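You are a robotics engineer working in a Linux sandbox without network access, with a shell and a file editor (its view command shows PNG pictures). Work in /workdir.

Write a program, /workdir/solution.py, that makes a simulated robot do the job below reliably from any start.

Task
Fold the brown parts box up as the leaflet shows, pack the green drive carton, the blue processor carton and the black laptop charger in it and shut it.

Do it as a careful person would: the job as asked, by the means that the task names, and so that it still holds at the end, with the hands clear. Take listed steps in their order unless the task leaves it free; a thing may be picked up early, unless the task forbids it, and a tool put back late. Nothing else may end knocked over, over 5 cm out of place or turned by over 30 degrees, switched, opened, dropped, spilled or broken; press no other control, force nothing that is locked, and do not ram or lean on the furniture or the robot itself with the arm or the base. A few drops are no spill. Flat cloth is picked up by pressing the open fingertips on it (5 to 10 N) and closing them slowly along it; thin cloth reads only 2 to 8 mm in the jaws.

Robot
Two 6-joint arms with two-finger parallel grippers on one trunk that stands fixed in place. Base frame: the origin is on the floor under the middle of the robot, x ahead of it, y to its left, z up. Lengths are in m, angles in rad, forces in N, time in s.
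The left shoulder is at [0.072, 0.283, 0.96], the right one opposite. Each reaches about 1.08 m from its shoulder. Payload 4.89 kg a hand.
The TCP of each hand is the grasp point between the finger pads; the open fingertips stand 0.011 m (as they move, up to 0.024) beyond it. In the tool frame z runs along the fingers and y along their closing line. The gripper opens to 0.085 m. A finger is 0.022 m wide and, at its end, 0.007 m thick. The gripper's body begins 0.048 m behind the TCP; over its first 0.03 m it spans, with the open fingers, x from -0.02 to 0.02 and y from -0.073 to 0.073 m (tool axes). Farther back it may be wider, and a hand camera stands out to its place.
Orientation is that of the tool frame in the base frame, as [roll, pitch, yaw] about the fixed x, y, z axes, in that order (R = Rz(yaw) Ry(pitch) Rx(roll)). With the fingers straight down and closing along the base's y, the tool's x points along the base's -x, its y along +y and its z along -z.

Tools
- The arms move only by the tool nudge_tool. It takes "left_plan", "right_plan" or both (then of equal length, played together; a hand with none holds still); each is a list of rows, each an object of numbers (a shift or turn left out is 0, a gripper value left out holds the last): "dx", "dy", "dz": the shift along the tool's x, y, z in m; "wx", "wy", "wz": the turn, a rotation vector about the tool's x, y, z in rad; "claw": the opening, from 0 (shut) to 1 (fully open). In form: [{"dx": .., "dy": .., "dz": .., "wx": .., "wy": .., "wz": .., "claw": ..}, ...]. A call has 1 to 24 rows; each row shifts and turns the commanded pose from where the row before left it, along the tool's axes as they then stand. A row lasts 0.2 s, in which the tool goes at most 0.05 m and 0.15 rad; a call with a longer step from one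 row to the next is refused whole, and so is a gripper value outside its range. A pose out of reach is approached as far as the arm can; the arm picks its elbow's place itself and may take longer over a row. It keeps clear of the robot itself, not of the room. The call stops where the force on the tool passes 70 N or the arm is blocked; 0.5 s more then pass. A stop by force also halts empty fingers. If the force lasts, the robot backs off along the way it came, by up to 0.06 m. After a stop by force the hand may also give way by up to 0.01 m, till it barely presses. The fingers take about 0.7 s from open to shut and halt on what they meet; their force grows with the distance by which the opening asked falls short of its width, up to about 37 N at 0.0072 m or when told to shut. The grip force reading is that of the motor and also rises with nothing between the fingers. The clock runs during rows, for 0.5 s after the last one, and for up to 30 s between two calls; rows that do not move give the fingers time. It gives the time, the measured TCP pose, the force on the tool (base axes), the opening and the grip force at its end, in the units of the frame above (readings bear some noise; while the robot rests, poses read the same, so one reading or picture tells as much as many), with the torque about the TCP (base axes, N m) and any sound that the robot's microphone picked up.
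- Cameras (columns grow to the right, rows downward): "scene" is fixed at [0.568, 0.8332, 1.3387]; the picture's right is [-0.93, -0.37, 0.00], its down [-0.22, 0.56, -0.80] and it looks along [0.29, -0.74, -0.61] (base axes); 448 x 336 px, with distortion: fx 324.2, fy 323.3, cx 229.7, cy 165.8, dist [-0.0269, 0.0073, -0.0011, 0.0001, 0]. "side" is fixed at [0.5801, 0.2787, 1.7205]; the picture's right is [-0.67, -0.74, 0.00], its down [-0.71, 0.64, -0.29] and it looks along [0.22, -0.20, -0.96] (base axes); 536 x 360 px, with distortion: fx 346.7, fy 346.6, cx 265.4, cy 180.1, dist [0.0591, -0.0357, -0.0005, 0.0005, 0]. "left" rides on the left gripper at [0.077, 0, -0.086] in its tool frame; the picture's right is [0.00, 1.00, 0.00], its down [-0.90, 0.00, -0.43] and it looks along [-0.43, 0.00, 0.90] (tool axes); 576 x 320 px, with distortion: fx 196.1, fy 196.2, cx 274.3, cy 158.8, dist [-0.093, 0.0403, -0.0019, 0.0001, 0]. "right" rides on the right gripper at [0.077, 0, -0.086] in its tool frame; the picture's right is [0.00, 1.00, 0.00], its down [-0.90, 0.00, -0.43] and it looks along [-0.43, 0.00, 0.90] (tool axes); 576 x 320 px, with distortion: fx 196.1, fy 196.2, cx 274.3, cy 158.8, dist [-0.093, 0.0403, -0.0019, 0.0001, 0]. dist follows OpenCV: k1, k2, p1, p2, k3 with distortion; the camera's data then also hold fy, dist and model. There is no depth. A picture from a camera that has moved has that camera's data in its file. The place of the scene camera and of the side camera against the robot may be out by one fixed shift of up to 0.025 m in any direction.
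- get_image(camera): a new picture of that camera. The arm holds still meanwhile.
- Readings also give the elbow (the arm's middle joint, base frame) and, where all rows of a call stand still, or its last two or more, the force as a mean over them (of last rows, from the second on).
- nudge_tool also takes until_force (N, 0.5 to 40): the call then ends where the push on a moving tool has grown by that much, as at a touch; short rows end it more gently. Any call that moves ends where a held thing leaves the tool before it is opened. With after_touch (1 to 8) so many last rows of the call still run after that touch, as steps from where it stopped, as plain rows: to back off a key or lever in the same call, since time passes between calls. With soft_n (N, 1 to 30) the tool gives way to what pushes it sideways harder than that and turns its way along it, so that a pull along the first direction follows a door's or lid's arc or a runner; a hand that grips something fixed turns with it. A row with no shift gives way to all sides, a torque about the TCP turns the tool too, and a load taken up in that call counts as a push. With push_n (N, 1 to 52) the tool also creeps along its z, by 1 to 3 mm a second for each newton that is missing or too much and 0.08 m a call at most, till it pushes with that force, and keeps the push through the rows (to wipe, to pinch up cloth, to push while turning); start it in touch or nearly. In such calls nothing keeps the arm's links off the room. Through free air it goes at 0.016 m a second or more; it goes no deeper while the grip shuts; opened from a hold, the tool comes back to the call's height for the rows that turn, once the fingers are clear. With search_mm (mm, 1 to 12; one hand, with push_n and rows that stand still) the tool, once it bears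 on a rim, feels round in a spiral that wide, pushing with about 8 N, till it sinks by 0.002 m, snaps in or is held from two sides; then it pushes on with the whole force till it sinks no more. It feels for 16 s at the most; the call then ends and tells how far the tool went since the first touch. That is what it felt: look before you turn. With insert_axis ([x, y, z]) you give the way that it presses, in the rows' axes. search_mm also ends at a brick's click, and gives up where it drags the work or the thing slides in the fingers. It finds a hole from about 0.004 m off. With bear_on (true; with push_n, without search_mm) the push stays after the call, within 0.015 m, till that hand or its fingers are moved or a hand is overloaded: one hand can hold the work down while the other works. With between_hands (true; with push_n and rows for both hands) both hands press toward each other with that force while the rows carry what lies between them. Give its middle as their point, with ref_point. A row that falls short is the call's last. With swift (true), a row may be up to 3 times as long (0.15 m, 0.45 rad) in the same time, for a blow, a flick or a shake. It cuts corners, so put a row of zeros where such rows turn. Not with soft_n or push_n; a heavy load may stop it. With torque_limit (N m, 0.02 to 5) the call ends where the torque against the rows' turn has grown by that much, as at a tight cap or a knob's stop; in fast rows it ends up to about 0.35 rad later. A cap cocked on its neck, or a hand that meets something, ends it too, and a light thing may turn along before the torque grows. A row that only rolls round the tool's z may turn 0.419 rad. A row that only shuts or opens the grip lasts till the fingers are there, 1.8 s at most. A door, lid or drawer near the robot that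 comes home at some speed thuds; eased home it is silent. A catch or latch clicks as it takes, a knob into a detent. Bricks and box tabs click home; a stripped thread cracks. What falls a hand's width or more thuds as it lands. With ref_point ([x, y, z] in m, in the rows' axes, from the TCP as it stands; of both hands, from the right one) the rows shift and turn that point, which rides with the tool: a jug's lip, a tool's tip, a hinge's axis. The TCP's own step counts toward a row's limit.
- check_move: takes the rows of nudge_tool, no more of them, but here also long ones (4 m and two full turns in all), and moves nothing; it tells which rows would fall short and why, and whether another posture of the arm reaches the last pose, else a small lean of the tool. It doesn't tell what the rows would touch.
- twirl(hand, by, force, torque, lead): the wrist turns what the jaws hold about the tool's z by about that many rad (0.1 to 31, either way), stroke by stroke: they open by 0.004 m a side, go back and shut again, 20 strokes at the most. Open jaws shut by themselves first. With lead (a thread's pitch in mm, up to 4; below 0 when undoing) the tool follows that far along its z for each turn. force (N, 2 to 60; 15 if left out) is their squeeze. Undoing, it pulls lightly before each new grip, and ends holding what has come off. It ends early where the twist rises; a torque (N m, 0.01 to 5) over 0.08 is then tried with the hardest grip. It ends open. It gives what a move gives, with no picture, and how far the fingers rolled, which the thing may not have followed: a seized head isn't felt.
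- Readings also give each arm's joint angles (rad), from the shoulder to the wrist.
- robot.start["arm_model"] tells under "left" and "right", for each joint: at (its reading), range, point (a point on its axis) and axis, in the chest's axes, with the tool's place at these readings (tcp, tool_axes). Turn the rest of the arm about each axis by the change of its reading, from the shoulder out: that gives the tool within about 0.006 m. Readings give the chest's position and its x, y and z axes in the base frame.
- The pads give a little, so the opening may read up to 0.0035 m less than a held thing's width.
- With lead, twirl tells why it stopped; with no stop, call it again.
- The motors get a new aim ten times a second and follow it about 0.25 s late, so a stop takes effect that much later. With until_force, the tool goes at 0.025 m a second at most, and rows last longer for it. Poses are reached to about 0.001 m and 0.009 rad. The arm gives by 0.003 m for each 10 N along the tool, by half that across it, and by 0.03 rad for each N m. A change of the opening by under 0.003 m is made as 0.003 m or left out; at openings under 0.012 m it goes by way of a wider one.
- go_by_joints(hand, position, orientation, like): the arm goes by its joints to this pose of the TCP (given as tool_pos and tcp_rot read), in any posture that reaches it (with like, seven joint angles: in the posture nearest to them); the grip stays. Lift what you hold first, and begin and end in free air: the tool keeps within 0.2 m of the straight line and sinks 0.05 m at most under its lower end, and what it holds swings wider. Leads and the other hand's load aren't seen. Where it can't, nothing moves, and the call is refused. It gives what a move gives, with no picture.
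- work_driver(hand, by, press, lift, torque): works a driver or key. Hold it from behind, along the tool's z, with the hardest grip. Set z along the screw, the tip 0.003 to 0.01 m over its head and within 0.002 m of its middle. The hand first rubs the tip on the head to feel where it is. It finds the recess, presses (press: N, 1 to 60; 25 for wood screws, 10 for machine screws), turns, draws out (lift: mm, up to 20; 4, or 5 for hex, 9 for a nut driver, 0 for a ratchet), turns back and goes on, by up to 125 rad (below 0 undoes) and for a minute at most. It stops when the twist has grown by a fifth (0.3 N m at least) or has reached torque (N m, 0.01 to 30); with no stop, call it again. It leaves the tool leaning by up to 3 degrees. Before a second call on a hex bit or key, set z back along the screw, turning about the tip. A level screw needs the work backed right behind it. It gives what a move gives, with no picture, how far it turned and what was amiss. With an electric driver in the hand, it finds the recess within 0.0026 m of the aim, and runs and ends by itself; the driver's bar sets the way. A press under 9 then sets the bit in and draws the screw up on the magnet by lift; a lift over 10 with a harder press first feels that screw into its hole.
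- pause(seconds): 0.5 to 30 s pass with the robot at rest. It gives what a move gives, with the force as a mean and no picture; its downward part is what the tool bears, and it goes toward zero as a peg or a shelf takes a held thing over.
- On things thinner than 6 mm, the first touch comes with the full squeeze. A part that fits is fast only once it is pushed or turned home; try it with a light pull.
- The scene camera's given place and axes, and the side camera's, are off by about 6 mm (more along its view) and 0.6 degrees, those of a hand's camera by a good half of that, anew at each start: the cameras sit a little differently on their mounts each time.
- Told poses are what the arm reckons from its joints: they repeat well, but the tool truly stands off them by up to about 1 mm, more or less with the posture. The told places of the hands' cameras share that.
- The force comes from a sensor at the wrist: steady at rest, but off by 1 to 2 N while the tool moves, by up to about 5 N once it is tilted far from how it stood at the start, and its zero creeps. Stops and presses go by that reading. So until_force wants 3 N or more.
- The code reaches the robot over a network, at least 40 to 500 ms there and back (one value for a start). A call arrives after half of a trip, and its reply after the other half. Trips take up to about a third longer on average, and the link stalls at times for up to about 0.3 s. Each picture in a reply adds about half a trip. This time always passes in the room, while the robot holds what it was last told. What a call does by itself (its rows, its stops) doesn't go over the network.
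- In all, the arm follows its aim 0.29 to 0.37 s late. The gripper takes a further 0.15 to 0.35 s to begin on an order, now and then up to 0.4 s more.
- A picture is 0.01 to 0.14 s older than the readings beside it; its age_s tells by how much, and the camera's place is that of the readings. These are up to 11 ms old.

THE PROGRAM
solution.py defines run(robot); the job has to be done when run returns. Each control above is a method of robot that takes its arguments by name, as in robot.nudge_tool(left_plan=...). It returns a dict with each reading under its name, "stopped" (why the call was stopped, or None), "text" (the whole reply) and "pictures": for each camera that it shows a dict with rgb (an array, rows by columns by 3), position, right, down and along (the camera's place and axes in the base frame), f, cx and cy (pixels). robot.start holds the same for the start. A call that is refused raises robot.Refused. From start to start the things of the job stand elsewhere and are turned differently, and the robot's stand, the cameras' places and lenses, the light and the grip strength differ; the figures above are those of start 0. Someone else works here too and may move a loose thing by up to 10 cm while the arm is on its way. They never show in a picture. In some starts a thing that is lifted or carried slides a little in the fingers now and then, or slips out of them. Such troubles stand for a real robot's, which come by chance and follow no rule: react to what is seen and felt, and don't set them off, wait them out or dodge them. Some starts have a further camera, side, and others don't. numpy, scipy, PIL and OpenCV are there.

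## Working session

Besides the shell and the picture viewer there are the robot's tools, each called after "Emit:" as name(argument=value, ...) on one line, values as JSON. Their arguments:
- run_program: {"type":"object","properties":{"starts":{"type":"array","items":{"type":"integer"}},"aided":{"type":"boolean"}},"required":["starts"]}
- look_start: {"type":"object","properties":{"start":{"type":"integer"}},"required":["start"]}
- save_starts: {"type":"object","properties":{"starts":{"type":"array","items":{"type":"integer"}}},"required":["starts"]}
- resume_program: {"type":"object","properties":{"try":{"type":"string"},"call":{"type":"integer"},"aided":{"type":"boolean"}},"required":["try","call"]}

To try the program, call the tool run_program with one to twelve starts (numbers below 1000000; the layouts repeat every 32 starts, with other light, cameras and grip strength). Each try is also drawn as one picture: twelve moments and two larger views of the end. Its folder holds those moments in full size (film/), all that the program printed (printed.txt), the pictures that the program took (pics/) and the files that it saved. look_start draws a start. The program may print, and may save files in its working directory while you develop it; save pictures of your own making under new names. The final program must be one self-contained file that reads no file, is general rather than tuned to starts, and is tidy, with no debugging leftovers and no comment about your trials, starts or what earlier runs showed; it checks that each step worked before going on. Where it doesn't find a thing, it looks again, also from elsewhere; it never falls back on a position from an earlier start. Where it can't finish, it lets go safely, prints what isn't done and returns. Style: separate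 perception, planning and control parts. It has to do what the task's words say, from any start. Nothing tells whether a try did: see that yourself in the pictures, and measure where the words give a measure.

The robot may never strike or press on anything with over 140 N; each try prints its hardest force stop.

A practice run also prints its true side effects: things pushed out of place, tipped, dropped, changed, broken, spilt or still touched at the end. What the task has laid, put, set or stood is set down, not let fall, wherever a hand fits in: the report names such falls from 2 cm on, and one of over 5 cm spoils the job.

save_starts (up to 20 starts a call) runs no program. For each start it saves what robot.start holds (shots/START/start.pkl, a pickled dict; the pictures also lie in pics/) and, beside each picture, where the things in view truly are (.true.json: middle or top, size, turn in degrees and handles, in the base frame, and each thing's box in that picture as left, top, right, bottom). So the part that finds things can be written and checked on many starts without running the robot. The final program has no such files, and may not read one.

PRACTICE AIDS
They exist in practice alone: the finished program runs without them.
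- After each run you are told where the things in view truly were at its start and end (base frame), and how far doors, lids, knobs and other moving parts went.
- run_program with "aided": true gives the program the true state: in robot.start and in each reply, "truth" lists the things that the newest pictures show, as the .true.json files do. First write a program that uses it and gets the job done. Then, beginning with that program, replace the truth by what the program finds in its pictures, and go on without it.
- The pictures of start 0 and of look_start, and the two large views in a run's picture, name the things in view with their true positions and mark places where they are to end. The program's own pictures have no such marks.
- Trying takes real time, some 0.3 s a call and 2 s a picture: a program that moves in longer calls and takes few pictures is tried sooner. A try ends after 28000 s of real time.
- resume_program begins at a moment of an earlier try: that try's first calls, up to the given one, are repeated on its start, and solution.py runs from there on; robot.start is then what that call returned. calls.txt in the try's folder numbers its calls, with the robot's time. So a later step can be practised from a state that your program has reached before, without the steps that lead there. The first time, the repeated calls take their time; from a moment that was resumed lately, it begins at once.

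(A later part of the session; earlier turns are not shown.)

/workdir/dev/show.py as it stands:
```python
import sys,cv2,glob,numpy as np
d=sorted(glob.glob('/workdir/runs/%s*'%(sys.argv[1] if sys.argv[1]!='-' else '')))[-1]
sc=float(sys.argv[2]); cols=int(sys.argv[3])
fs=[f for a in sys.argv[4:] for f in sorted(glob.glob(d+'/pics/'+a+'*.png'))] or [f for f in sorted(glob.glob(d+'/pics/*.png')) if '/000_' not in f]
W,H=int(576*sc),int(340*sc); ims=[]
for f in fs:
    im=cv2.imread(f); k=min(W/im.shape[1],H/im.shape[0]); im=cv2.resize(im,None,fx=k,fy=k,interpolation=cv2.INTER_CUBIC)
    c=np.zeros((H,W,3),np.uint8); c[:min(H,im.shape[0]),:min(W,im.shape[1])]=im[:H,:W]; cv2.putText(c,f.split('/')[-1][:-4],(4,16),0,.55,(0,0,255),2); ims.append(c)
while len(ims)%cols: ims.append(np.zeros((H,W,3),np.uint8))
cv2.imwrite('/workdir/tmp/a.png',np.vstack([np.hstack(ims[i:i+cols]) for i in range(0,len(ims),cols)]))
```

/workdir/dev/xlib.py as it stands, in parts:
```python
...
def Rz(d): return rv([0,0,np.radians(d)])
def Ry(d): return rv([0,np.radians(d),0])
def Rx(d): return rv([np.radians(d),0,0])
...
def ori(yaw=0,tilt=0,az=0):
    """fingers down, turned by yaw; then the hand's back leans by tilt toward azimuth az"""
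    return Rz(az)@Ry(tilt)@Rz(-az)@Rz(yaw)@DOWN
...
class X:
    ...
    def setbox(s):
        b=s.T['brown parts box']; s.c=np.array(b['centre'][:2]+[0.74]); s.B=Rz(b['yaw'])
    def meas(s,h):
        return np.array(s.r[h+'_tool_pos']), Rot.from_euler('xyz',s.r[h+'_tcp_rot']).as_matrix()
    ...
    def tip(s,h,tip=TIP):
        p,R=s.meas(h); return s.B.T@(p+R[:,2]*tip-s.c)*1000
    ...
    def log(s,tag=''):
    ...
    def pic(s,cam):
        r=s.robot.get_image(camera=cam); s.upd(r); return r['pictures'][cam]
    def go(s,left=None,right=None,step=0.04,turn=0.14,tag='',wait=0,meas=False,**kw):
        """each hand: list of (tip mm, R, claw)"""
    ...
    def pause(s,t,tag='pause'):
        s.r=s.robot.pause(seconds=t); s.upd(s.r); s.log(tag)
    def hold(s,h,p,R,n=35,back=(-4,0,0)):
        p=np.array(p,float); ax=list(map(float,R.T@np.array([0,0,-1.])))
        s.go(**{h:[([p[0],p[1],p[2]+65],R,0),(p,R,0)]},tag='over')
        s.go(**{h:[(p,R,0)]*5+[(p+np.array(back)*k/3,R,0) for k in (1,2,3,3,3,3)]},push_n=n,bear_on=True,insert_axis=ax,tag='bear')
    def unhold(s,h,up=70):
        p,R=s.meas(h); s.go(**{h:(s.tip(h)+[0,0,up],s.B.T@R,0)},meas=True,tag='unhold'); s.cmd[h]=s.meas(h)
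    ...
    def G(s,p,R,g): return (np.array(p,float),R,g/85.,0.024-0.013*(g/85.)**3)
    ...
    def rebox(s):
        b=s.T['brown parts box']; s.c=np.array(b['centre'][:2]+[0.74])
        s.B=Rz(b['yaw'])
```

```bash
cd /workdir; dev/last | cut -c1-230
```

```text
runs/019_start9
#85 L[-10.1 34.8 3.2][0.7 0.4 35.2] R[-133.0 -130.1 39.9][0.1 3.6 1.5]g19.9 Ls=78 Rs=79 Lfe=83 Rfe=92 Lbe=100 Rbe=101 fw=35 wt=0 iw=1 bw=0 lid=-0 box0 0 1 0 0 
turn#86 R[-59.3 -214.5 130.1][-1.1 1.0 -0.1] 
down#87 R[-0.3 -189.5 50.5][-0.7 1.1 0.4] 
push#88 R[-0.0 -91.0 96.2][0.5 -0.4 -0.4] Lfe=88 fw=86 wt=4 iw=4 
slide#89 R[-0.2 -82.3 82.3][-0.7 -0.8 1.8] Lfe=91 fw=91 wt=6 iw=5 
roll#90 R[0.7 -66.7 76.6][-1.2 -2.3 5.3] Ls=77 Lfe=119 Rfe=122 fw=95 wt=15 iw=12 
roll#91 R[0.6 -58.8 67.6][-0.4 -0.7 9.0] Ls=75 Rs=77 Lfe=123 Rfe=129 fw=96 wt=32 
roll#92 R[0.4 -54.5 61.1][-1.5 0.7 13.9] Lfe=120 Rfe=126 wt=52 
press#93 R[0.6 -55.6 58.5][-1.5 4.1 16.9] Ls=79 Rs=79 Lfe=123 Rfe=123 fw=94 wt=64 iw=11 
open#95 R[0.5 -72.2 54.0][0.1 1.6 5.8]g39.1 Ls=82 Rs=81 Lfe=104 Rfe=105 fw=84 wt=75 iw=9 
down#97 R[0.5 -71.8 46.4][-1.4 -0.3 7.7]g42.0 Lfe=97 Rfe=98 fw=78 wt=78 
down#98 R[0.4 -71.3 36.9][-0.4 0.9 4.9]g41.5 Lfe=99 Rfe=101 fw=82 wt=75 iw=7 
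down#99 R[0.6 -71.2 31.5][-2.4 1.0 11.2]g43.7/8N Ls=83 Rs=82 Lfe=96 Rfe=98 fw=80 wt=78 iw=10 
down#100 R[0.8 -70.7 23.5][0.1 2.0 11.1]g47.3/6N Ls=86 Rs=86 Rfe=99 wt=84 iw=12 
close#101 fw=78 wt=86 iw=10 
close#102 wt=87 
close#103 R[0.4 -71.9 23.1][0.6 0.2 7.7]g46.8/5N Ls=87 Rs=87 Rfe=98 
close#104 Lfe=94 fw=77 wt=88 
open#105 R[0.4 -72.3 23.2][-1.9 -0.5 9.6]g44.9/7N Ls=88 Rs=88 Lfe=96 Rfe=99 fw=78 wt=90 iw=9 
up#106 R[0.2 -73.2 61.4][-0.9 0.4 1.1]g32.9 Ls=82 Rs=81 Lfe=88 Rfe=92 fw=82 wt=62 iw=3 stopped in row 4 (right hand): the held thing left the tool; the commanded pose is now the measured 
#107  stopped in row 4 (right hand): the held thing left the tool; the commanded pose is now the measured 
```

```bash
cd /workdir; python3 - <<'E'
import cv2,glob,numpy as np
fs=sorted(glob.glob('runs/019_start9/pics/*right.png'))[-3:]+sorted(glob.glob('runs/019_start9/film/*'))[-3:]
print(fs)
ims=[cv2.resize(cv2.imread(f),(640,400)) for f in fs]
cv2.imwrite('tmp/a.png',np.vstack([np.hstack(ims[:3]),np.hstack(ims[3:])]))
E
```

```text
['runs/019_start9/pics/125_right.png', 'runs/019_start9/pics/127_right.png', 'runs/019_start9/pics/141_right.png', 'runs/019_start9/film/09_288s.png', 'runs/019_start9/film/10_288s.png', 'runs/019_start9/film/11_289s.png']
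```

View /workdir/tmp/a.png

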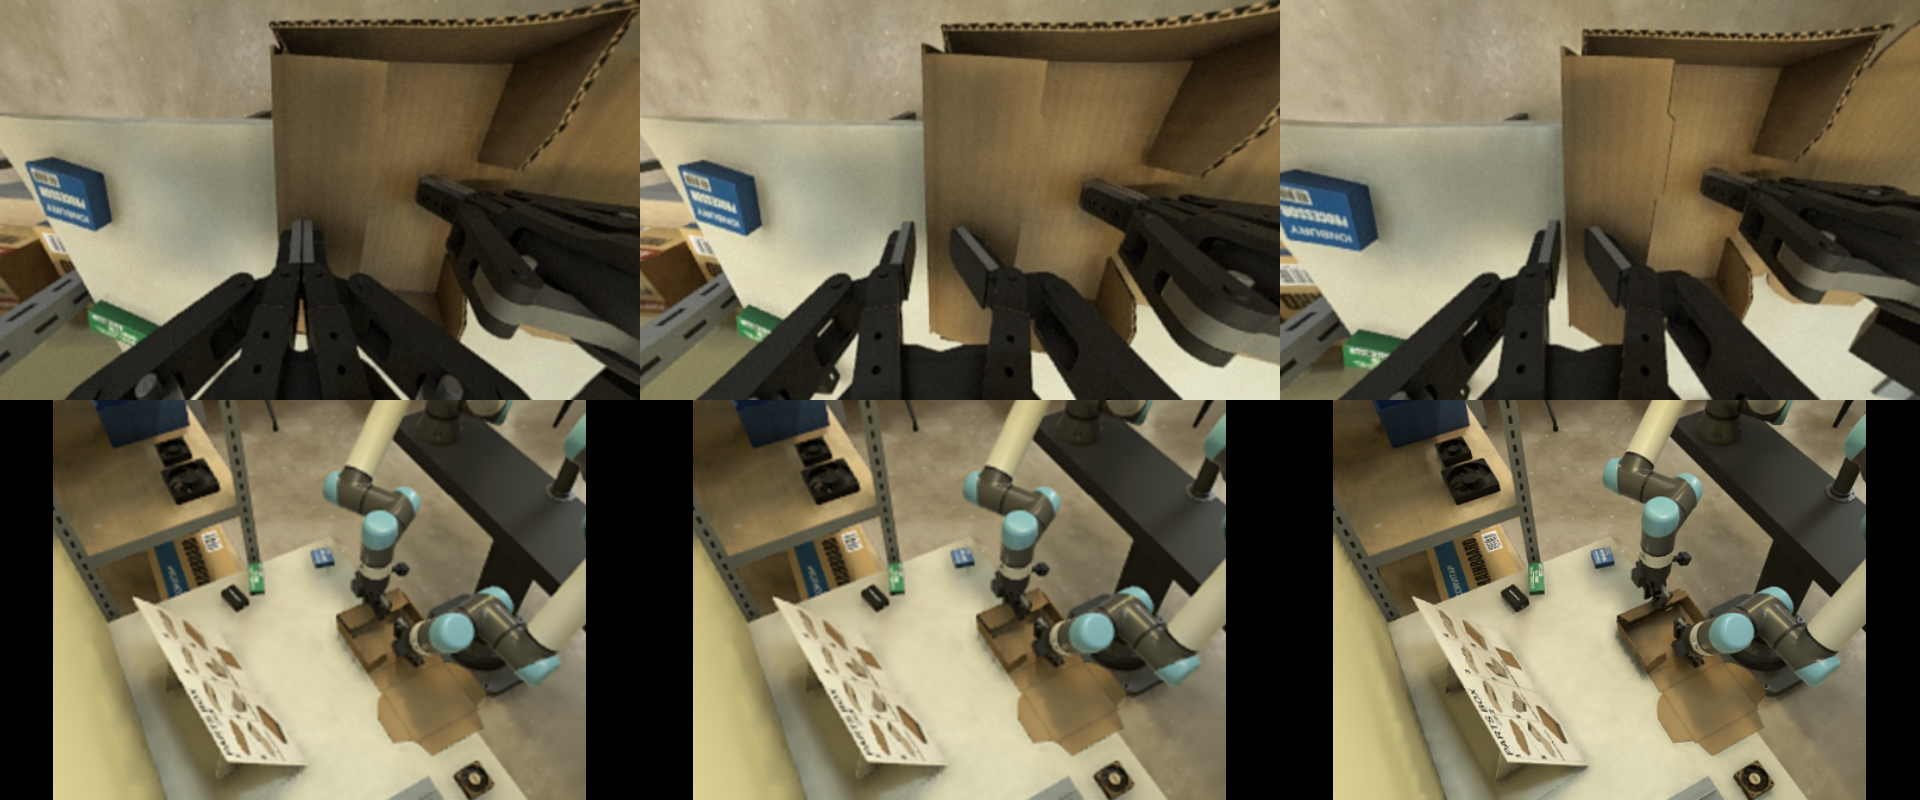

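```bash
cd /workdir; grep -hE "(Ls|Rs)=1[3-9][0-9]" runs/0{05,06,07,08,09,10,11}*/log.txt runs/0{05,06,07,08,09,10,11}*/printed.txt 2>/dev/null | cut -c1-220 | head -30
```

```text
to140   #7 L[-76.2 28.4 28.3][-2.6 -1.0 4.4]  R[0.8 -50.2 3.5][4.1 2.0 34.9]  | Ls=134 | box[1.0 -0.1 1.0] y4 t0 
to155   #9 L[-72.4 28.9 23.9][-9.0 1.5 11.7]  R[0.7 -50.2 3.5][4.9 1.9 34.4]  | Ls=143 Lfe=-16 Lbe=-16 | box[1.0 -0.1 1.0] y4 t0 
to170   #11 L[-70.0 28.9 20.0][-14.7 3.0 22.7]  R[0.6 -50.2 3.5][5.2 2.0 34.0]  | Ls=150 Lfe=-36 Lbe=-36 | box[1.0 -0.1 1.0] y4 t0 
to170   #13 L[-68.6 28.6 16.5][-5.2 2.2 12.9]  R[0.6 -50.3 3.5][3.9 1.7 34.8]  | Ls=156 Lfe=-60 Lbe=-60 | box[1.0 -0.1 1.0] y4 t0 
held    #14 L[-68.0 28.6 15.1][-3.3 1.6 10.6]  R[0.5 -50.6 3.4][3.4 1.6 34.5]  | Ls=159 Lfe=-72 Lbe=-72 | box[1.0 -0.1 1.0] y4 t0 
top     #11 L[77.3 34.8 27.9][2.5 -1.0 3.0]  R[-1.1 -54.9 3.3][-4.4 0.3 34.1]  | Rs=132 | box[-3.0 0.2 1.0] y6 t0 
again   #14 L[77.2 35.0 27.4][2.3 -1.8 3.3]  R[-0.9 -54.9 3.3][-4.4 0.5 34.1]  | Rs=132 | box[-3.0 0.2 1.0] y6 t0 
again   #16 L[77.3 35.0 27.2][1.9 -1.1 3.3]  R[-0.9 -54.8 3.3][-4.1 0.8 34.3]  | Rs=132 | box[-3.0 0.2 1.0] y6 t0 
again   #18 L[77.1 35.2 27.0][2.8 -0.8 2.5]  R[-0.8 -54.8 3.3][-3.8 0.6 33.9]  | Rs=133 | box[-3.0 0.2 1.0] y6 t0 
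again   #20 L[76.8 35.2 27.1][2.1 -1.1 3.1]  R[-0.8 -54.8 3.3][-3.8 0.6 34.1]  | Rs=133 | box[-3.0 0.2 1.0] y6 t0 
again   #22 L[76.7 35.3 27.6][2.3 -0.5 2.8]  R[-0.8 -54.8 3.3][-3.6 0.7 33.6]  | Rs=133 | box[-3.0 0.2 1.0] y6 t0 
pause   #23 L[76.3 35.3 27.3][1.8 0.1 2.9]  R[-0.7 -54.8 3.3][-3.6 0.7 34.0]  | Rs=134 | box[-2.0 0.2 1.0] y6 t0 
again   #25 L[76.7 35.2 27.6][1.9 -1.2 2.5]  R[-0.7 -54.8 3.3][-3.4 0.8 33.8]  | Rs=133 | box[-2.0 0.2 1.0] y6 t0 
pause   #26 L[76.2 35.3 27.3][1.4 -0.1 2.5]  R[-0.5 -54.7 3.3][-2.9 0.6 33.9]  | Rs=134 | box[-2.0 0.2 1.0] y6 t0 
again   #28 L[76.8 35.2 27.4][1.4 -0.5 2.8]  R[-0.5 -54.7 3.3][-2.7 0.8 33.6]  | Rs=133 | box[-2.0 0.2 1.0] y6 t0 
pause   #29 L[76.6 35.4 27.3][1.6 -0.0 2.8]  R[-0.5 -54.8 3.4][-2.5 0.7 34.1]  | Rs=134 | box[-2.0 0.2 1.0] y6 t0 
pause   #30 L[76.6 35.4 27.2][1.3 0.1 2.8]  R[-0.4 -54.8 3.4][-2.2 1.1 34.4]  | Rs=134 | box[-2.0 0.2 1.0] y6 t0 
pause   #31 L[76.6 35.4 27.2][1.5 0.3 2.9]  R[-0.4 -54.8 3.4][-2.2 1.1 34.0]  | Rs=134 | box[-2.0 0.2 1.0] y6 t0 
```

```bash
cd /workdir; cat >> dev/xlib.py <<'E'
Z=np.array([0,0,1.])
def d2(a): a=np.radians(a); return np.array([0,-np.cos(a),np.sin(a)])
def sync(x,*hs):
    for h in hs: x.cmd[h]=x.meas(h)
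def drag(x,goal,yaw=0,yl=200,yr=-30):
    RL=ori(0,15,90); RR=ori(0,25,-90)
    x.go(left=([0,yl,90],RL,0),right=([0,yr,90],RR,0))
    x.go(left=([0,yl,10],RL,0),right=([0,yr,10],RR,0))
    x.go(left=([0,yl,-2],RL,0),right=([0,yr,-2],RR,0),step=0.004,tag='press')
    d=np.array(list(goal)+[0.74])-x.c; x.c=x.c+d*(1+0.007/np.linalg.norm(d)); x.B=Rz(yaw)
    x.go(left=([0,yl,-2],RL,0),right=([0,yr,-2],RR,0),step=0.006,tag='drag')
    x.go(left=([0,yl,90],RL,0),right=([0,yr,90],RR,0),tag='up')
def fold2(x,h,hinge,out,L,R,top,deep=False,pre=5.5,first=38,n1=6,bias=-2.5,hold=15,half=11,r=None):
    hinge=np.array(hinge,float); out=np.array(out,float)
    def arc(a,pre,dz=0):
        a=np.radians(a); return (hinge+out*(half+(L-pre)*np.cos(a))+Z*((L-pre)*np.sin(a)+dz),R,0)
    far=hinge+out*(L+half+6)
    x.go(**{h:[(far+Z*85,R,0),(far+Z*(4 if not deep else -10),R,0)]})
    if deep: t=0; dz=-10
    else:
        x.go(**{h:[(far-Z*1,R,0),arc(0,0,bias/2),arc(0,pre,bias)]},step=0.003,tag='pre')
        x.go(**{h:[arc(a,pre,bias*max(0,1-a/20)) for a in np.linspace(0,first,n1+1)[1:]]},tag='lift')
        x.go(**{h:[(far+Z*25+out*3,R,0),(far+Z*1.5,R,0)]},tag='back')
        t=12; dz=1.0-L*np.sin(np.radians(t))
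    x.go(**{h:arc(t,5,dz+bias/2)},step=0.004,tag='bite')
    x.go(**{h:[arc(a,5,dz) for a in np.linspace(t,65,12)]},tag='arc65')
    r=r or L-11
    def over(a):
        a=np.radians(a); return (hinge+out*(half+r*np.cos(a)+1.5*np.sin(a))+Z*(1.5+r*np.sin(a)-1.5*np.cos(a)),R,0)
    def now():
        p=x.tip(h)-hinge; u=p@out-half; v=p[2]-1.5
        return np.degrees(np.arctan2(v,u)+1.5/np.hypot(u,v))
    cmd=top+3
    x.go(**{h:[over(a) for a in np.linspace(80,cmd,10)]},step=0.006,tag='top')
    for k in range(3):
        e=top-now()
        if e<1: break
        cmd+=1.6*e; x.go(**{h:over(cmd)},step=0.003,tag='more(%.0f)'%(top-e))
    x.pause(hold,'held(%.0f)'%now())
    x.go(**{h:[over(a) for a in (125,105,85)]+[(over(85)[0]+out*22,R,0),(over(85)[0]+out*22+Z*45,R,0)]},tag='rel',step=0.012)
def ear2(s,h,sx,sy,R,hold=0,gf=12):
    def P(u,v,g,z=18): return s.G([sx*(91.5-u),sy*(73.1+v),z],R,g)
    g=42; path=[]
    for a in np.radians([-25,0,15,30,45,60,75,90]):
        path.append(P(44*np.sin(a)-1.5*np.cos(a)-12-g/2,44*np.cos(a)+1.5*np.sin(a)+11,g))
    for a,r in ((105,33),(120,35),(135,38)):
        a=np.radians(a); path.append(P(r*np.sin(a)+1-g/2,r*np.cos(a)+1.5+11,g))
    s.go(**{h:[P(-62,48,g,80)]},wait=2)
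    s.go(**{h:[P(-62,48,g)]},step=0.015)
    s.go(**{h:path+[P(3,-22,g)]},step=0.012,tag='ear')
    s.go(**{h:[P(2,-22,gf)]},wait=4,tag='pinch')
    if hold: s.pause(hold)
    s.go(**{h:[P(3,-22,g)]*4+path[:5:-1]+[P(8,30,g,80)]},step=0.012,tag='rel')
def raise_front(x,h='right'):
    H=Ry(-90)@ori(-90)
    def P(fw,wt,iw,g,xx=-74,s=32):
        p=np.array([xx,-76.5,1.5])+51*d2(fw)+7*d2(fw+wt)+s*d2(fw+wt+iw)
        return (p,Rx(-(fw+wt+iw))@H,g/85.,0.023)
    x.go(right=[([-70,-166,130],ori(0),0.3),([-90,-166,130],Ry(-45)@ori(-45),0.3),([-125,-166,70],H,0.3),P(0,0,0,25,-120)],tag='horiz'); sync(x,h)
    x.go(right=[P(0,0,0,25,-120),P(0,0,0,25)],step=0.01,tag='in')
    x.go(right=[P(0,0,0,5)],wait=4,tag='close')
    x.go(right=[P(a,4,4,5) for a in np.linspace(0,90,14)[1:]],tag='raise')
    x.go(right=[P(90,a,4,5) for a in np.linspace(4,40,6)[1:]],tag='roll')
    x.pause(5)
    x.go(right=[P(90-40*a,40-22*a,4,5) for a in np.linspace(0,1,8)[1:]],tag='ease')
    x.go(right=[P(50,18,4,24)]*4+[P(50,18,4,24,-135)],tag='out',step=0.015)
    x.go(right=[([-135,-150,150],Ry(-60)@ori(0),0),([0,-175,150],ori(0),0)],tag='vert'); sync(x,h)
def roll_over(x):
    V=ori(0)
    def E(p): return x.G(np.array(p)-[0,8,0],V,0)
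    x.go(right=[E([0,-165,110]),E([0,-160,72])],step=0.02,tag='down')
    x.go(right=[E([0,-135,76]),E([0,-115,84]),E([0,-95,89]),E([0,-75,90])],step=0.008,tag='push')
    top=np.array([0,-77,52.5])
    for a0,a1 in ((105,140),(140,165),(165,185)):
        x.go(right=[E(top+38*d2(a)+1.5*d2(a-90)) for a in np.linspace(a0,a1,5)],step=0.01,tag='roll')
    for y,z in ((-38,44),(-40,36)):
        x.go(right=E([0,y,z]),step=0.004,tag='down')
    x.pause(5)
    x.go(right=[E(p) for p in ([0,-38,54],[0,-50,75],[0,-80,95],[0,-90,120])],step=0.012,tag='rel')
def pliers(x):
    def P(dl,r=32,extra=0,dy=0,dz=0):
        a=np.radians(dl); A_=np.array([-78,52.5-r]); B_=np.array([-69.5+r*np.cos(a)+1.5*np.sin(a),52.5-r*np.sin(a)+1.5*np.cos(a)])
        v=B_-A_; t=np.degrees(np.arctan2(v[1],v[0])); m=(A_+B_)/2
        return x.G([0,m[0]+dy,m[1]+dz],ori(0,t,-90),np.linalg.norm(v)+extra)
    x.go(right=[P(-25,extra=18,dy=-75,dz=55)],wait=3,tag='ready')
    x.go(right=[P(-25,extra=18,dy=-45,dz=8),P(-25,extra=18,dy=-25,dz=3)],step=0.01,tag='near')
    x.go(right=[P(-25,extra=18,dy=-4,dz=8)],step=0.006,tag='up')
    x.go(right=[P(-25,extra=e,dy=-4*e/18,dz=8*e/18) for e in (12,6,0)],wait=2,tag='bite'); x.pic('right')
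    for a0,a1 in ((-25,0),(0,25),(25,50),(50,70),(70,90)):
        x.go(right=[P(a) for a in np.linspace(a0,a1,6)[1:]],wait=1,tag='pl')
    x.go(right=P(90,extra=-6),wait=4,tag='squeeze')
E
cat > dev/e.py <<'E'
def run(robot):
    x=X(robot); x.setbox(); x.B=Rz(4.5); x.log()
    drag(x,(0.635,0.16))
    RL=ori(0,0,0); RR=ori(0,30,-90)
    x.go(left=([100,60,120],RL,0),right=([0,-80,120],RR,0))
    x.pic('scene'); x.log(); x.rebox()
    x.hold('right',[0,-50,7],RR)
    fold2(x,'left',[-91.5,35,0],[-1,0,0],51,RL,148,deep=True)
    fold2(x,'left',[91.5,35,0],[1,0,0],51,RL,148)
    for sx in (1,-1): ear2(x,'left',sx,1,ori(-90))
    x.unhold('right',100)
    x.go(left=([0,55,90],ori(0,30,90),0),right=([0,-130,90],ori(90,10,-90),0))
    x.pic('scene'); x.rebox()
    x.hold('left',[-10,35,7],ori(0,30,90))
    for sx in (1,-1): ear2(x,'right',sx,-1,ori(90,10,-110),gf=15)
    raise_front(x); x.pic('scene')
    roll_over(x)
    pliers(x)
    V=ori(0)
    x.go(right=[x.G([0,-73,20],V,30)]*5,tag='open')
    x.go(right=[x.G([0,-73,120],V,30)],step=0.015,tag='up')
    x.pic('right'); x.log()
E
cat dev/xlib.py dev/e.py > solution.py
```

```text
(no output)
```

Emit:
run_program(starts=[9], aided=true)

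```text
start 9: the program ran to its end; ended at 230 s after 85 calls; force stops 0; side effects: parts box is still touched; picture: runs/020_start9/film.png
truly, at the start (base frame, m): brown parts box middle [0.754, 0.135, 0.741], turned 5.0 degrees; green drive carton middle [0.766, -0.129, 0.749], turned -117.0 degrees; brown parts box inside top [0.754, 0.137, 0.743], turned 5.0 degrees; blue processor carton middle [0.646, -0.146, 0.75], turned -104.0 degrees; black laptop charger middle [0.919, -0.127, 0.753], turned 103.0 degrees; brown parts box lid middle [0.739, 0.334, 0.741], turned to 0.0 degrees (shut 90.0, open 0.0); brown parts box lid flap middle [0.731, 0.426, 0.741], turned to 0.0 degrees (shut 90.0, open 0.0); brown parts box left lid wing middle [0.632, 0.329, 0.741], turned to 0.0 degrees (shut 90.0, open 0.0); large fan rotor middle [0.91, -0.38, 0.961], turned to 0.0 degrees (shut 0.0, open 360.0); large case fan middle [0.91, -0.38, 0.96], turned -90.0 degrees; brown parts box back wall middle [0.746, 0.237, 0.741], turned to -0.0 degrees (shut 90.0, open 0.0); brown parts box right lid wing middle [0.844, 0.346, 0.741], turned to 0.0 degrees (shut 90.0, open 0.0); brown parts box left back ear middle [0.63, 0.228, 0.741], turned to 0.0 degrees (shut 90.0, open 0.0); dirty fan middle [0.66, 0.56, 0.752], turned -90.0 degrees; brown parts box right back ear middle [0.863, 0.246, 0.741], turned to 0.0 degrees (shut 90.0, open 0.0); small fan rotor middle [0.91, -0.52, 0.961], turned to 0.0 degrees (shut 0.0, open 360.0)
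truly, at the end (base frame, m): brown parts box middle [0.637, 0.16, 0.741], turned 0.0 degrees; green drive carton middle [0.766, -0.129, 0.749], turned -117.0 degrees; brown parts box inside top [0.637, 0.162, 0.743], turned 0.0 degrees; blue processor carton middle [0.646, -0.146, 0.75], turned -104.0 degrees; black laptop charger middle [0.919, -0.127, 0.753], turned 103.0 degrees; brown parts box left back ear middle [0.574, 0.234, 0.767], turned to 87.6 degrees (shut 90.0, open 0.0); brown parts box back wall middle [0.636, 0.263, 0.742], turned to 0.5 degrees (shut 90.0, open 0.0); brown parts box right back ear middle [0.7, 0.234, 0.767], turned to 88.9 degrees (shut 90.0, open 0.0); brown parts box inner wall middle [0.638, 0.074, 0.802], turned to 57.8 degrees (shut 90.0, open 0.0); brown parts box left side middle [0.546, 0.16, 0.767], turned to 90.0 degrees (shut 90.0, open 0.0); brown parts box wall top middle [0.638, 0.052, 0.785], turned to 38.1 degrees (shut 90.0, open 0.0); brown parts box right side middle [0.729, 0.161, 0.767], turned to 89.8 degrees (shut 90.0, open 0.0); brown parts box front wall middle [0.638, 0.068, 0.762], turned to 52.0 degrees (shut 90.0, open 0.0); brown parts box right front ear middle [0.7, 0.086, 0.767], turned to 87.6 degrees (shut 90.0, open 0.0); brown parts box left front ear middle [0.575, 0.085, 0.767], turned to 87.4 degrees (shut 90.0, open 0.0); brown parts box lid middle [0.636, 0.36, 0.742], turned to -0.7 degrees (shut 90.0, open 0.0)
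truly, parts that move: brown parts box lid turns from 90 (shut) to 0 (open) degrees: 0 at the start, -0.7 to 0 on the way, -0.7 at the end; brown parts box lid flap turns from 90 (shut) to 0 (open) degrees: 0 at the start, 0 to 0 on the way, 0 at the end; brown parts box left lid wing turns from 90 (shut) to 0 (open) degrees: 0 at the start, 0 to 0 on the way, 0 at the end; large fan rotor turns from 0 (shut) to 360 (open) degrees: 0 at the start, 0 to 0 on the way, 0 at the end; brown parts box back wall turns from 90 (shut) to 0 (open) degrees: -0 at the start, -0 to 0.5 on the way, 0.5 at the end; brown parts box right lid wing turns from 90 (shut) to 0 (open) degrees: 0 at the start, 0 to 0.1 on the way, 0.1 at the end; brown parts box left back ear turns from 90 (shut) to 0 (open) degrees: 0 at the start, -44 to 164.8 on the way, 87.6 at the end; brown parts box right back ear turns from 90 (shut) to 0 (open) degrees: 0 at the start, -41.8 to 169 on the way, 88.9 at the end
```

```bash
cd /workdir; dev/last | cut -c1-200
```

```text
runs/020_start9
#0 L[-28.5 230.3 239.4][0.0 0.0 -0.1]g85.2 R[-159.3 -456.9 258.4][0.1 0.2 0.2]g85.2 Lbe=0 Rbe=0 bw=-0 lid=0 flap=0 Lw=0 Rw=0 box0 0 1 5 0 
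#1 L[0.2 200.3 89.8][-0.1 0.3 -0.3] R[0.3 -29.4 90.2][-0.4 1.4 0.1] Ls=0 Rs=0 Lfe=-0 fw=-0 wt=-0 iw=-0 
#2 L[0.4 200.6 10.3][0.3 0.3 -0.2] R[1.2 -30.0 10.1][0.0 1.4 0.2] Rfe=-0 
press#3 L[0.1 200.3 2.8][-1.8 -0.3 10.3] R[1.3 -30.1 3.9][-3.0 0.1 10.3] 
drag#4 L[2.6 201.1 2.9][3.9 -0.5 9.5] R[3.4 -31.0 3.8][3.6 -2.1 10.6] box15 -1 1 1 0 
up#5 L[-0.3 200.5 89.9][0.4 0.1 -1.1] R[0.1 -29.7 89.8][-0.8 1.4 0.0] 
#6 L[99.7 60.6 120.9][0.0 0.1 0.0] R[-0.3 -79.9 119.4][-0.7 2.0 0.4] 
#7  
over#8 L[86.9 59.5 120.9][0.1 0.1 0.1] R[0.7 -50.0 6.9][0.0 1.6 0.7] box0 0 2 1 0 
bear#9 R[0.7 -49.7 3.4][1.7 -0.8 34.8] 
#10 L[-159.6 36.6 -10.0][0.1 -0.4 0.3] 
bite#11 L[-152.9 36.5 -12.6][-12.5 2.5 0.8] Ls=-2 
arc65#12 L[-123.7 36.1 31.7][-4.9 0.9 1.7] Ls=65 
top#13 L[-70.8 35.6 25.7][-8.3 -0.6 10.4] Ls=143 Lfe=-15 Lbe=-15 
more(145)#14 L[-68.8 35.5 23.2][-9.5 0.7 12.5] Ls=148 Lfe=-29 Lbe=-29 
held(149)#15 L[-67.3 36.0 21.1][-4.4 0.6 7.7] Ls=150 Lfe=-44 Lbe=-44 
rel#16 L[-129.9 36.2 84.9][-0.2 -0.4 -0.2] Ls=90 Lfe=-23 Lbe=-23 
#17 L[159.1 35.7 3.3][0.1 -0.8 0.3] 
pre#18 L[153.1 36.9 0.0][12.6 1.9 3.1] R[0.4 -49.5 3.4][-1.0 0.0 35.4] 
lift#19 L[142.9 37.9 29.6][12.4 4.1 3.3] Rs=36 
back#20 L[158.8 35.8 0.5][-0.0 -0.3 -0.1] Rs=12 
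bite#21 L[150.9 35.9 -0.1][9.3 -0.7 1.0] box-2 0 1 1 0 
arc65#22 L[123.0 36.0 32.0][4.7 -0.4 1.5] Rs=66 
top#23 L[71.0 35.5 26.5][7.0 -0.0 9.9] Rs=141 Rfe=-11 Rbe=-11 
more(144)#24 L[69.1 35.6 24.2][7.2 0.5 12.2] Rs=145 Rfe=-24 Rbe=-24 
held(148)#25 L[67.2 35.8 21.5][3.2 0.1 9.3] Rs=150 Rfe=-42 Rbe=-42 
rel#26 L[128.7 35.8 84.6][-0.3 -0.4 -0.6] Rs=89 Rfe=-21 Rbe=-21 
#27 L[152.4 121.9 77.6][-0.2 0.0 -0.2]g42.4 
#28 L[152.8 121.7 15.9][0.0 0.4 0.2]g42.4 
ear#29 L[87.9 52.1 16.2][-0.4 0.7 0.1]g42.4 Rs=87 Rbe=146 
pinch#30 L[88.9 52.2 17.0][-0.3 -0.6 -0.3]g12.0 Rs=85 Rbe=169 
rel#31 L[82.8 104.3 77.6][0.0 0.1 -0.3]g41.5 Rbe=89 
#32 L[-154.2 121.6 76.5][0.1 0.2 0.1]g41.5 
#33 L[-154.4 122.3 15.1][-0.4 -0.3 0.2]g41.5 
ear#34 L[-89.3 52.2 15.1][0.8 0.3 0.4]g42.0 Ls=88 Lbe=143 
pinch#35 L[-89.9 51.8 16.0][0.0 0.3 0.2]g12.4 Lbe=165 
rel#36 L[-84.6 103.7 76.3][-0.1 0.1 0.0]g42.0 Ls=86 Lbe=88 
unhold#37 R[-2.7 -48.0 85.7][-0.9 1.2 0.2] 
#38 L[-0.5 55.8 88.1][0.1 0.4 -1.7] R[-0.1 -129.6 89.8][-0.6 1.3 -0.3] 
over#40 L[-9.8 35.3 5.6][0.0 0.4 -1.2] R[1.9 -128.8 89.8][-1.2 1.1 -0.2] box0 0 2 1 0 
bear#41 L[-9.9 35.4 3.1][4.5 -1.2 34.3] 
#42 R[152.9 -121.6 78.6][-1.3 0.9 -0.4]g42.4 
#43 R[153.6 -121.3 17.2][-1.0 1.0 0.0]g42.4 Rfe=-19 
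ear#44 R[88.5 -50.8 16.5][-0.9 0.9 0.4]g42.4 Rs=86 Rfe=142 
pinch#45 L[-10.3 35.6 3.0][1.7 0.1 34.8] R[90.2 -51.2 18.5][-0.8 1.0 0.0]g14.9 Rfe=165 
rel#46 R[84.0 -103.3 77.9][-0.9 0.8 -0.4]g41.5 Rfe=89 
#47 R[-153.2 -120.4 77.9][-0.1 1.0 0.2]g41.5 
#48 R[-152.9 -120.1 16.4][-0.8 1.0 0.7]g41.5 
ear#49 R[-88.1 -50.2 15.7][0.0 0.4 0.3]g42.0 Lfe=145 
pinch#50 R[-88.8 -50.6 17.3][0.0 0.8 -0.5]g15.1 Ls=83 Lfe=162 
rel#51 R[-83.5 -102.1 78.1][-0.6 1.1 -0.2]g42.0 Lfe=86 
horiz#53 R[-119.2 -166.2 0.9][0.4 3.4 1.6]g25.2 
in#54 R[-73.1 -165.7 1.9][-0.2 3.6 1.0]g25.2 
close#55 R[-72.6 -165.6 1.7][0.2 3.6 1.4]g4.3 
raise#56 R[-72.8 -72.1 91.9][1.0 1.5 2.3]g4.8 Lfe=89 fw=88 wt=6 iw=4 
roll#57 R[-72.7 -50.5 82.2][-0.3 0.2 3.3]g4.8 Lfe=92 Rfe=95 fw=91 wt=28 iw=13 
pause#58  
ease#59 R[-72.8 -121.4 77.5][-0.0 4.0 0.5]g4.0 Lfe=86 Rfe=89 fw=52 wt=15 iw=3 
out#60 R[-133.9 -121.9 78.2][1.0 3.9 1.6]g24.0 fw=51 wt=13 iw=1 
vert#61 R[0.3 -175.1 150.1][-0.9 1.0 -0.3] 
down#63 R[-0.3 -167.7 72.0][0.0 0.6 0.0] 
push#64 R[-0.7 -82.6 90.0][-0.3 -0.3 -0.3] Lfe=89 fw=86 wt=16 iw=2 
roll#65 R[-0.4 -56.5 79.7][-0.9 -2.0 2.9] Lfe=93 Rfe=95 fw=91 wt=33 iw=11 
roll#66 R[-0.6 -46.9 66.3][-0.7 1.3 5.1] Ls=84 Lfe=96 wt=58 
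roll#67 R[-0.4 -44.8 53.3][-1.1 1.6 5.7] Ls=88 Rs=88 fw=90 wt=82 
down#68 R[-0.5 -44.8 46.7][-1.3 0.6 5.3] Ls=90 Rs=90 Lfe=90 fw=90 wt=95 
down#69 R[-0.3 -45.6 41.1][-1.5 0.7 9.9] Rfe=93 wt=99 iw=21 
pause#70 Rfe=90 iw=23 
rel#71 R[-0.1 -97.3 119.6][-1.0 0.6 -0.3] Lfe=88 Rfe=89 fw=52 wt=57 iw=10 
ready#72 R[-0.3 -126.6 92.8][-0.5 2.2 1.0]g78.0 
near#73 R[-0.4 -76.6 40.4][0.4 1.4 1.6]g78.0 fw=63 wt=70 iw=11 
up#74 R[-1.0 -55.4 45.2][-1.0 0.1 0.6]g78.5 fw=60 wt=57 iw=10 
bite#75 R[-0.1 -60.6 41.4][-4.3 -11.4 4.7]g66.5/14N wt=68 iw=12 
pl#77 L[-10.6 36.6 3.2][0.5 3.4 34.8] R[-0.1 -59.9 34.3][-0.3 -10.5 1.0]g60.0/16N wt=81 iw=15 box0 2 1 2 0 
pl#78 R[-0.1 -60.0 28.6][1.4 -3.9 0.3]g55.6/24N fw=62 wt=88 iw=18 
pl#79 R[-0.1 -60.5 23.8][0.7 5.1 0.2]g54.8/20N Lfe=89 fw=67 wt=79 iw=35 
pl#80 R[-0.7 -63.0 21.3][1.8 11.2 0.4]g49.6/24N fw=73 wt=32 iw=90 
pl#81 L[-11.0 35.7 3.2][0.5 -0.5 35.1] R[-0.7 -66.1 22.5][-0.3 16.0 3.9]g48.8/22N fw=74 wt=22 iw=101 
squeeze#82 box-1 0 1 1 0 
open#83 R[-0.8 -66.7 22.4][0.3 13.6 5.5]g48.8/22N 
up#84 L[-13.1 36.5 3.2][-6.4 3.5 34.6] R[-0.8 -72.4 115.5][-0.7 0.6 0.0]g30.0 Lfe=87 Rfe=88 fw=52 wt=38 iw=58 box-3 0 1 0 0 stopped in row 7 (right hand): the held thing left the tool; the commanded p
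#85  stopped in row 7 (right hand): the held thing left the tool; the commanded pose is now the measured 
```

```bash
cd /workdir; python3 dev/show.py - 1.0 2 | tail -1; ls runs/020_start9/pics | grep png | tr '\n' ' '
```

```text
000_left.png 000_right.png 000_scene.png 000_side.png 009_scene.png 053_scene.png 083_scene.png 099_right.png 110_right.png 
```

View /workdir/tmp/a.png

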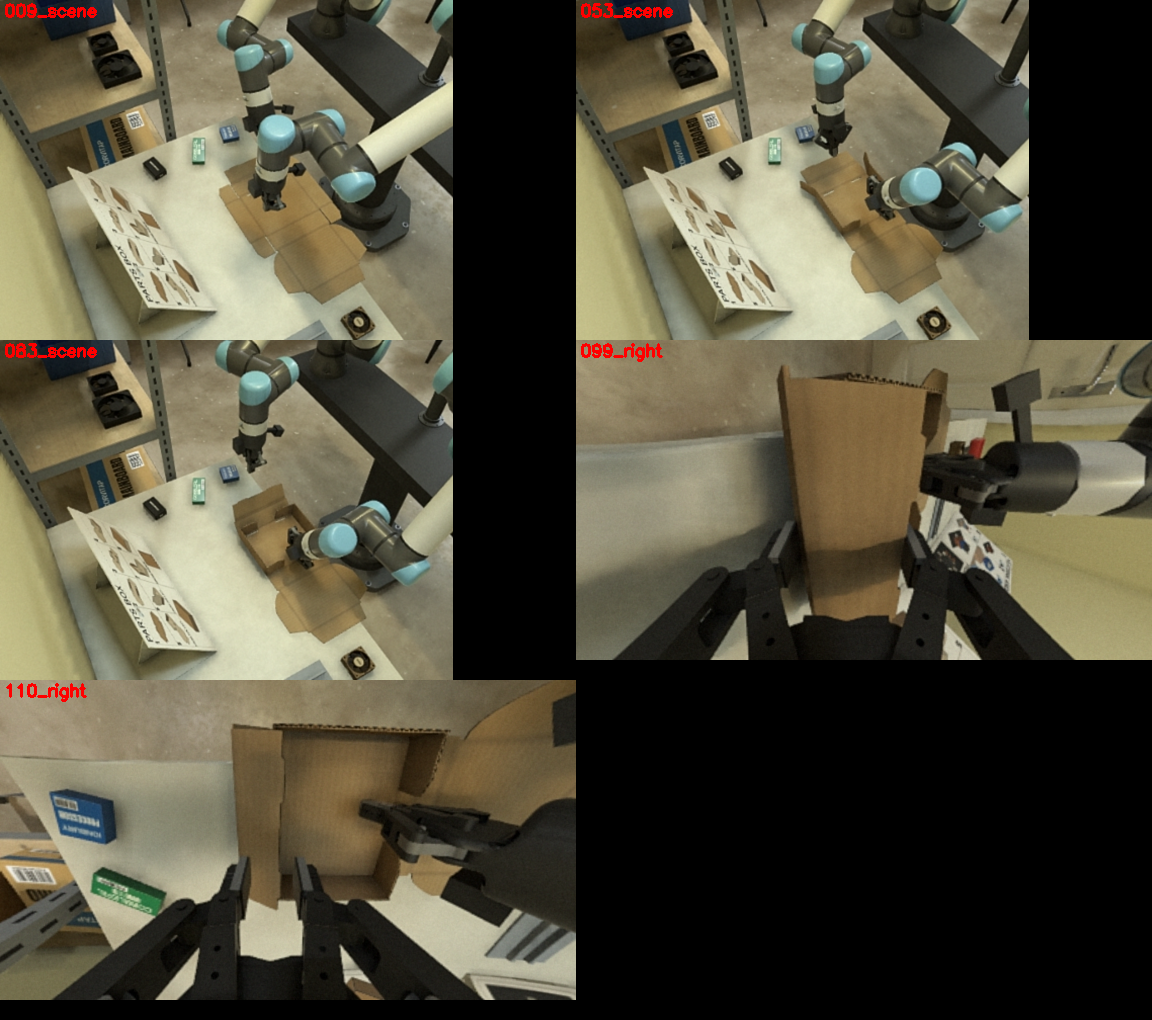

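```bash
cd /workdir; python3 - <<'E'
s=open('dev/xlib.py').read()
s=s[:s.index("def pliers(x):")]+'''def pliers(x):
    def P(dl,r=33,extra=0,dy=0,dz=0):
        a=np.radians(dl); B_=np.array([-69.5+r*np.cos(a)+1.5*np.sin(a),52.5-r*np.sin(a)+1.5*np.cos(a)])
        t=np.interp(dl,[-23,0,25,50,70,90],[38,28,18,9,3,0]); g=(B_[0]+78)/np.cos(np.radians(t))
        m=B_-g/2*np.array([np.cos(np.radians(t)),np.sin(np.radians(t))])
        return x.G([0,m[0]+dy,m[1]+dz],ori(0,t,-90),g+extra)
    x.go(right=[P(-23,dy=-70,dz=55)],wait=3,tag='ready')
    x.go(right=[P(-23,dy=-65,dz=0),P(-23,dy=-35,dz=3)],step=0.01,tag='near')
    x.go(right=[P(-23,dy=-15,dz=2)],step=0.006,tag='up')
    x.go(right=[P(-23)],step=0.006,tag='up'); x.pic('right')
    for a0,a1 in ((-23,0),(0,25),(25,50),(50,70),(70,90)):
        x.go(right=[P(a) for a in np.linspace(a0,a1,5)[1:]],wait=1,tag='pl')
    x.go(right=P(90,extra=-6),wait=4,tag='squeeze')
'''
open('dev/xlib.py','w').write(s)
E
cat > dev/e.py <<'E'
def run(robot):
    x=X(robot,71); x.c=np.array([0.637,0.16,0.74]); x.B=Rz(0.5); x.log()
    pliers(x)
    V=ori(0)
    x.go(right=[x.G([0,-73,20],V,30)]*5,tag='open')
    x.go(right=[x.G([0,-73,120],V,30)],step=0.015,tag='up')
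    x.pic('right'); x.log()
E
cat dev/xlib.py dev/e.py > solution.py
```

```text
(no output)
```

Emit:
resume_program(try="020_start9", call=71, aided=true)

```text
start 9: the program ran to its end; ended at 229 s after 14 calls; force stops 0; side effects: parts box is still touched; picture: runs/021_start9/film.png
truly, at the start (base frame, m): brown parts box middle [0.754, 0.135, 0.741], turned 5.0 degrees; green drive carton middle [0.766, -0.129, 0.749], turned -117.0 degrees; brown parts box inside top [0.754, 0.137, 0.743], turned 5.0 degrees; blue processor carton middle [0.646, -0.146, 0.75], turned -104.0 degrees; black laptop charger middle [0.919, -0.127, 0.753], turned 103.0 degrees; brown parts box lid middle [0.739, 0.334, 0.741], turned to 0.0 degrees (shut 90.0, open 0.0); brown parts box lid flap middle [0.731, 0.426, 0.741], turned to 0.0 degrees (shut 90.0, open 0.0); brown parts box left lid wing middle [0.632, 0.329, 0.741], turned to 0.0 degrees (shut 90.0, open 0.0); large fan rotor middle [0.91, -0.38, 0.961], turned to 0.0 degrees (shut 0.0, open 360.0); large case fan middle [0.91, -0.38, 0.96], turned -90.0 degrees; brown parts box back wall middle [0.746, 0.237, 0.741], turned to -0.0 degrees (shut 90.0, open 0.0); brown parts box right lid wing middle [0.844, 0.346, 0.741], turned to 0.0 degrees (shut 90.0, open 0.0); brown parts box left back ear middle [0.63, 0.228, 0.741], turned to 0.0 degrees (shut 90.0, open 0.0); dirty fan middle [0.66, 0.56, 0.752], turned -90.0 degrees; brown parts box right back ear middle [0.863, 0.246, 0.741], turned to 0.0 degrees (shut 90.0, open 0.0); small fan rotor middle [0.91, -0.52, 0.961], turned to 0.0 degrees (shut 0.0, open 360.0)
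truly, at the end (base frame, m): brown parts box middle [0.639, 0.16, 0.741], turned 2.0 degrees; green drive carton middle [0.766, -0.129, 0.749], turned -117.0 degrees; brown parts box inside top [0.639, 0.162, 0.743], turned 2.0 degrees; blue processor carton middle [0.646, -0.146, 0.75], turned -104.0 degrees; black laptop charger middle [0.919, -0.127, 0.753], turned 103.0 degrees; brown parts box left back ear middle [0.575, 0.233, 0.767], turned to 88.0 degrees (shut 90.0, open 0.0); brown parts box back wall middle [0.637, 0.263, 0.741], turned to 0.0 degrees (shut 90.0, open 0.0); brown parts box right back ear middle [0.7, 0.236, 0.767], turned to 89.3 degrees (shut 90.0, open 0.0); brown parts box inner wall middle [0.642, 0.075, 0.803], turned to 34.2 degrees (shut 90.0, open 0.0); brown parts box left side middle [0.548, 0.158, 0.767], turned to 90.1 degrees (shut 90.0, open 0.0); brown parts box wall top middle [0.642, 0.054, 0.785], turned to 57.3 degrees (shut 90.0, open 0.0); brown parts box right side middle [0.731, 0.163, 0.767], turned to 90.1 degrees (shut 90.0, open 0.0); brown parts box front wall middle [0.642, 0.068, 0.762], turned to 52.1 degrees (shut 90.0, open 0.0); brown parts box left front ear middle [0.579, 0.084, 0.767], turned to 87.5 degrees (shut 90.0, open 0.0); brown parts box right front ear middle [0.704, 0.088, 0.767], turned to 88.6 degrees (shut 90.0, open 0.0); brown parts box lid middle [0.634, 0.36, 0.742], turned to -0.0 degrees (shut 90.0, open 0.0)
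truly, parts that move: brown parts box lid turns from 90 (shut) to 0 (open) degrees: 0 at the start, 0 to 0 on the way, -0 at the end; brown parts box lid flap turns from 90 (shut) to 0 (open) degrees: 0 at the start, 0 to 0 on the way, 0 at the end; brown parts box left lid wing turns from 90 (shut) to 0 (open) degrees: 0 at the start, 0 to 0 on the way, 0 at the end; large fan rotor turns from 0 (shut) to 360 (open) degrees: 0 at the start, 0 to 0 on the way, 0 at the end; brown parts box back wall turns from 90 (shut) to 0 (open) degrees: -0 at the start, -0 to -0 on the way, 0 at the end; brown parts box right lid wing turns from 90 (shut) to 0 (open) degrees: 0 at the start, 0 to 0.1 on the way, 0.1 at the end; brown parts box left back ear turns from 90 (shut) to 0 (open) degrees: 0 at the start, -44 to 164.8 on the way, 88 at the end; brown parts box right back ear turns from 90 (shut) to 0 (open) degrees: 0 at the start, -41.8 to 169 on the way, 89.3 at the end
```

```bash
cd /workdir; dev/last | cut -c1-200
```

```text
runs/021_start9
#71 L[-7.9 35.7 3.1][0.6 0.9 35.0] R[3.6 -97.2 119.7][-1.0 0.6 -0.3] Ls=90 Rs=90 Lfe=88 Rfe=89 Lbe=88 Rbe=89 fw=52 wt=57 iw=10 bw=0 lid=-0 box3 1 1 2 0 
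ready#72 R[0.2 -127.7 105.1][-0.7 2.3 0.5]g48.8 
near#73 R[-0.4 -93.4 53.5][-0.6 0.6 1.1]g48.4 fw=68 wt=60 
up#74 R[-0.3 -73.1 52.6][-0.4 0.3 0.8]g48.8 Lfe=89 fw=78 wt=65 
up#75 R[-0.1 -58.1 50.7][-1.7 -1.0 1.6]g49.2 fw=85 
pl#77 R[-0.3 -56.8 42.0][-0.4 0.8 2.1]g47.3 Rfe=90 fw=87 wt=79 iw=13 
pl#78 R[-0.6 -58.0 33.4][-0.7 0.7 1.9]g41.3 wt=96 iw=16 
pl#79 R[-0.3 -62.5 27.9][-0.5 2.2 5.8]g31.6 Lfe=90 wt=97 iw=37 
pl#80 R[-0.2 -67.0 24.1][-1.3 0.9 5.6]g22.1/3N fw=89 iw=58 
pl#81 R[-0.4 -68.1 23.5][-1.2 12.3 5.4]g19.9/24N iw=62 
squeeze#82  
open#83 R[-0.7 -72.4 20.6][-0.1 3.0 3.2]g31.2 iw=61 
up#84 R[0.2 -73.3 119.4][-0.7 0.0 -0.6]g30.4 Lfe=88 Rfe=89 fw=52 wt=57 iw=34 
#85  
```

```bash
cd /workdir; cat > dev/e.py <<'E'
def run(robot):
    x=X(robot,80); x.c=np.array([0.639,0.16,0.74]); x.B=Rz(2); x.log()
    def Q(t,g,z=20,y=None):
        yc=-78+(min(g,22) if g>10 else 10)/2-(54-z)*np.tan(np.radians(max(0,-t)))/2 if y is None else y
        p=x.G([0,yc,z],ori(0,t,-90),max(g,10)); return (p[0],p[1],g/85,p[3])
    x.go(right=[Q(-12,28,y=-70)],turn=0.06,wait=2,tag='lean')
    x.go(right=[Q(-12,0,y=-72)],wait=4,tag='shut')
    for t in (-6,0,6,0,-6,0):
        x.go(right=[Q(t,0,y=-72)],turn=0.04,wait=1,tag='rock%d'%t)
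    V=ori(0)
    x.go(right=[x.G([0,-73,20],V,30)]*5,tag='open')
    x.go(right=[x.G([0,-73,120],V,30)],step=0.015,tag='up')
    x.pic('right'); x.log()
E
cat dev/xlib.py dev/e.py > solution.py
```

```text
(no output)
```

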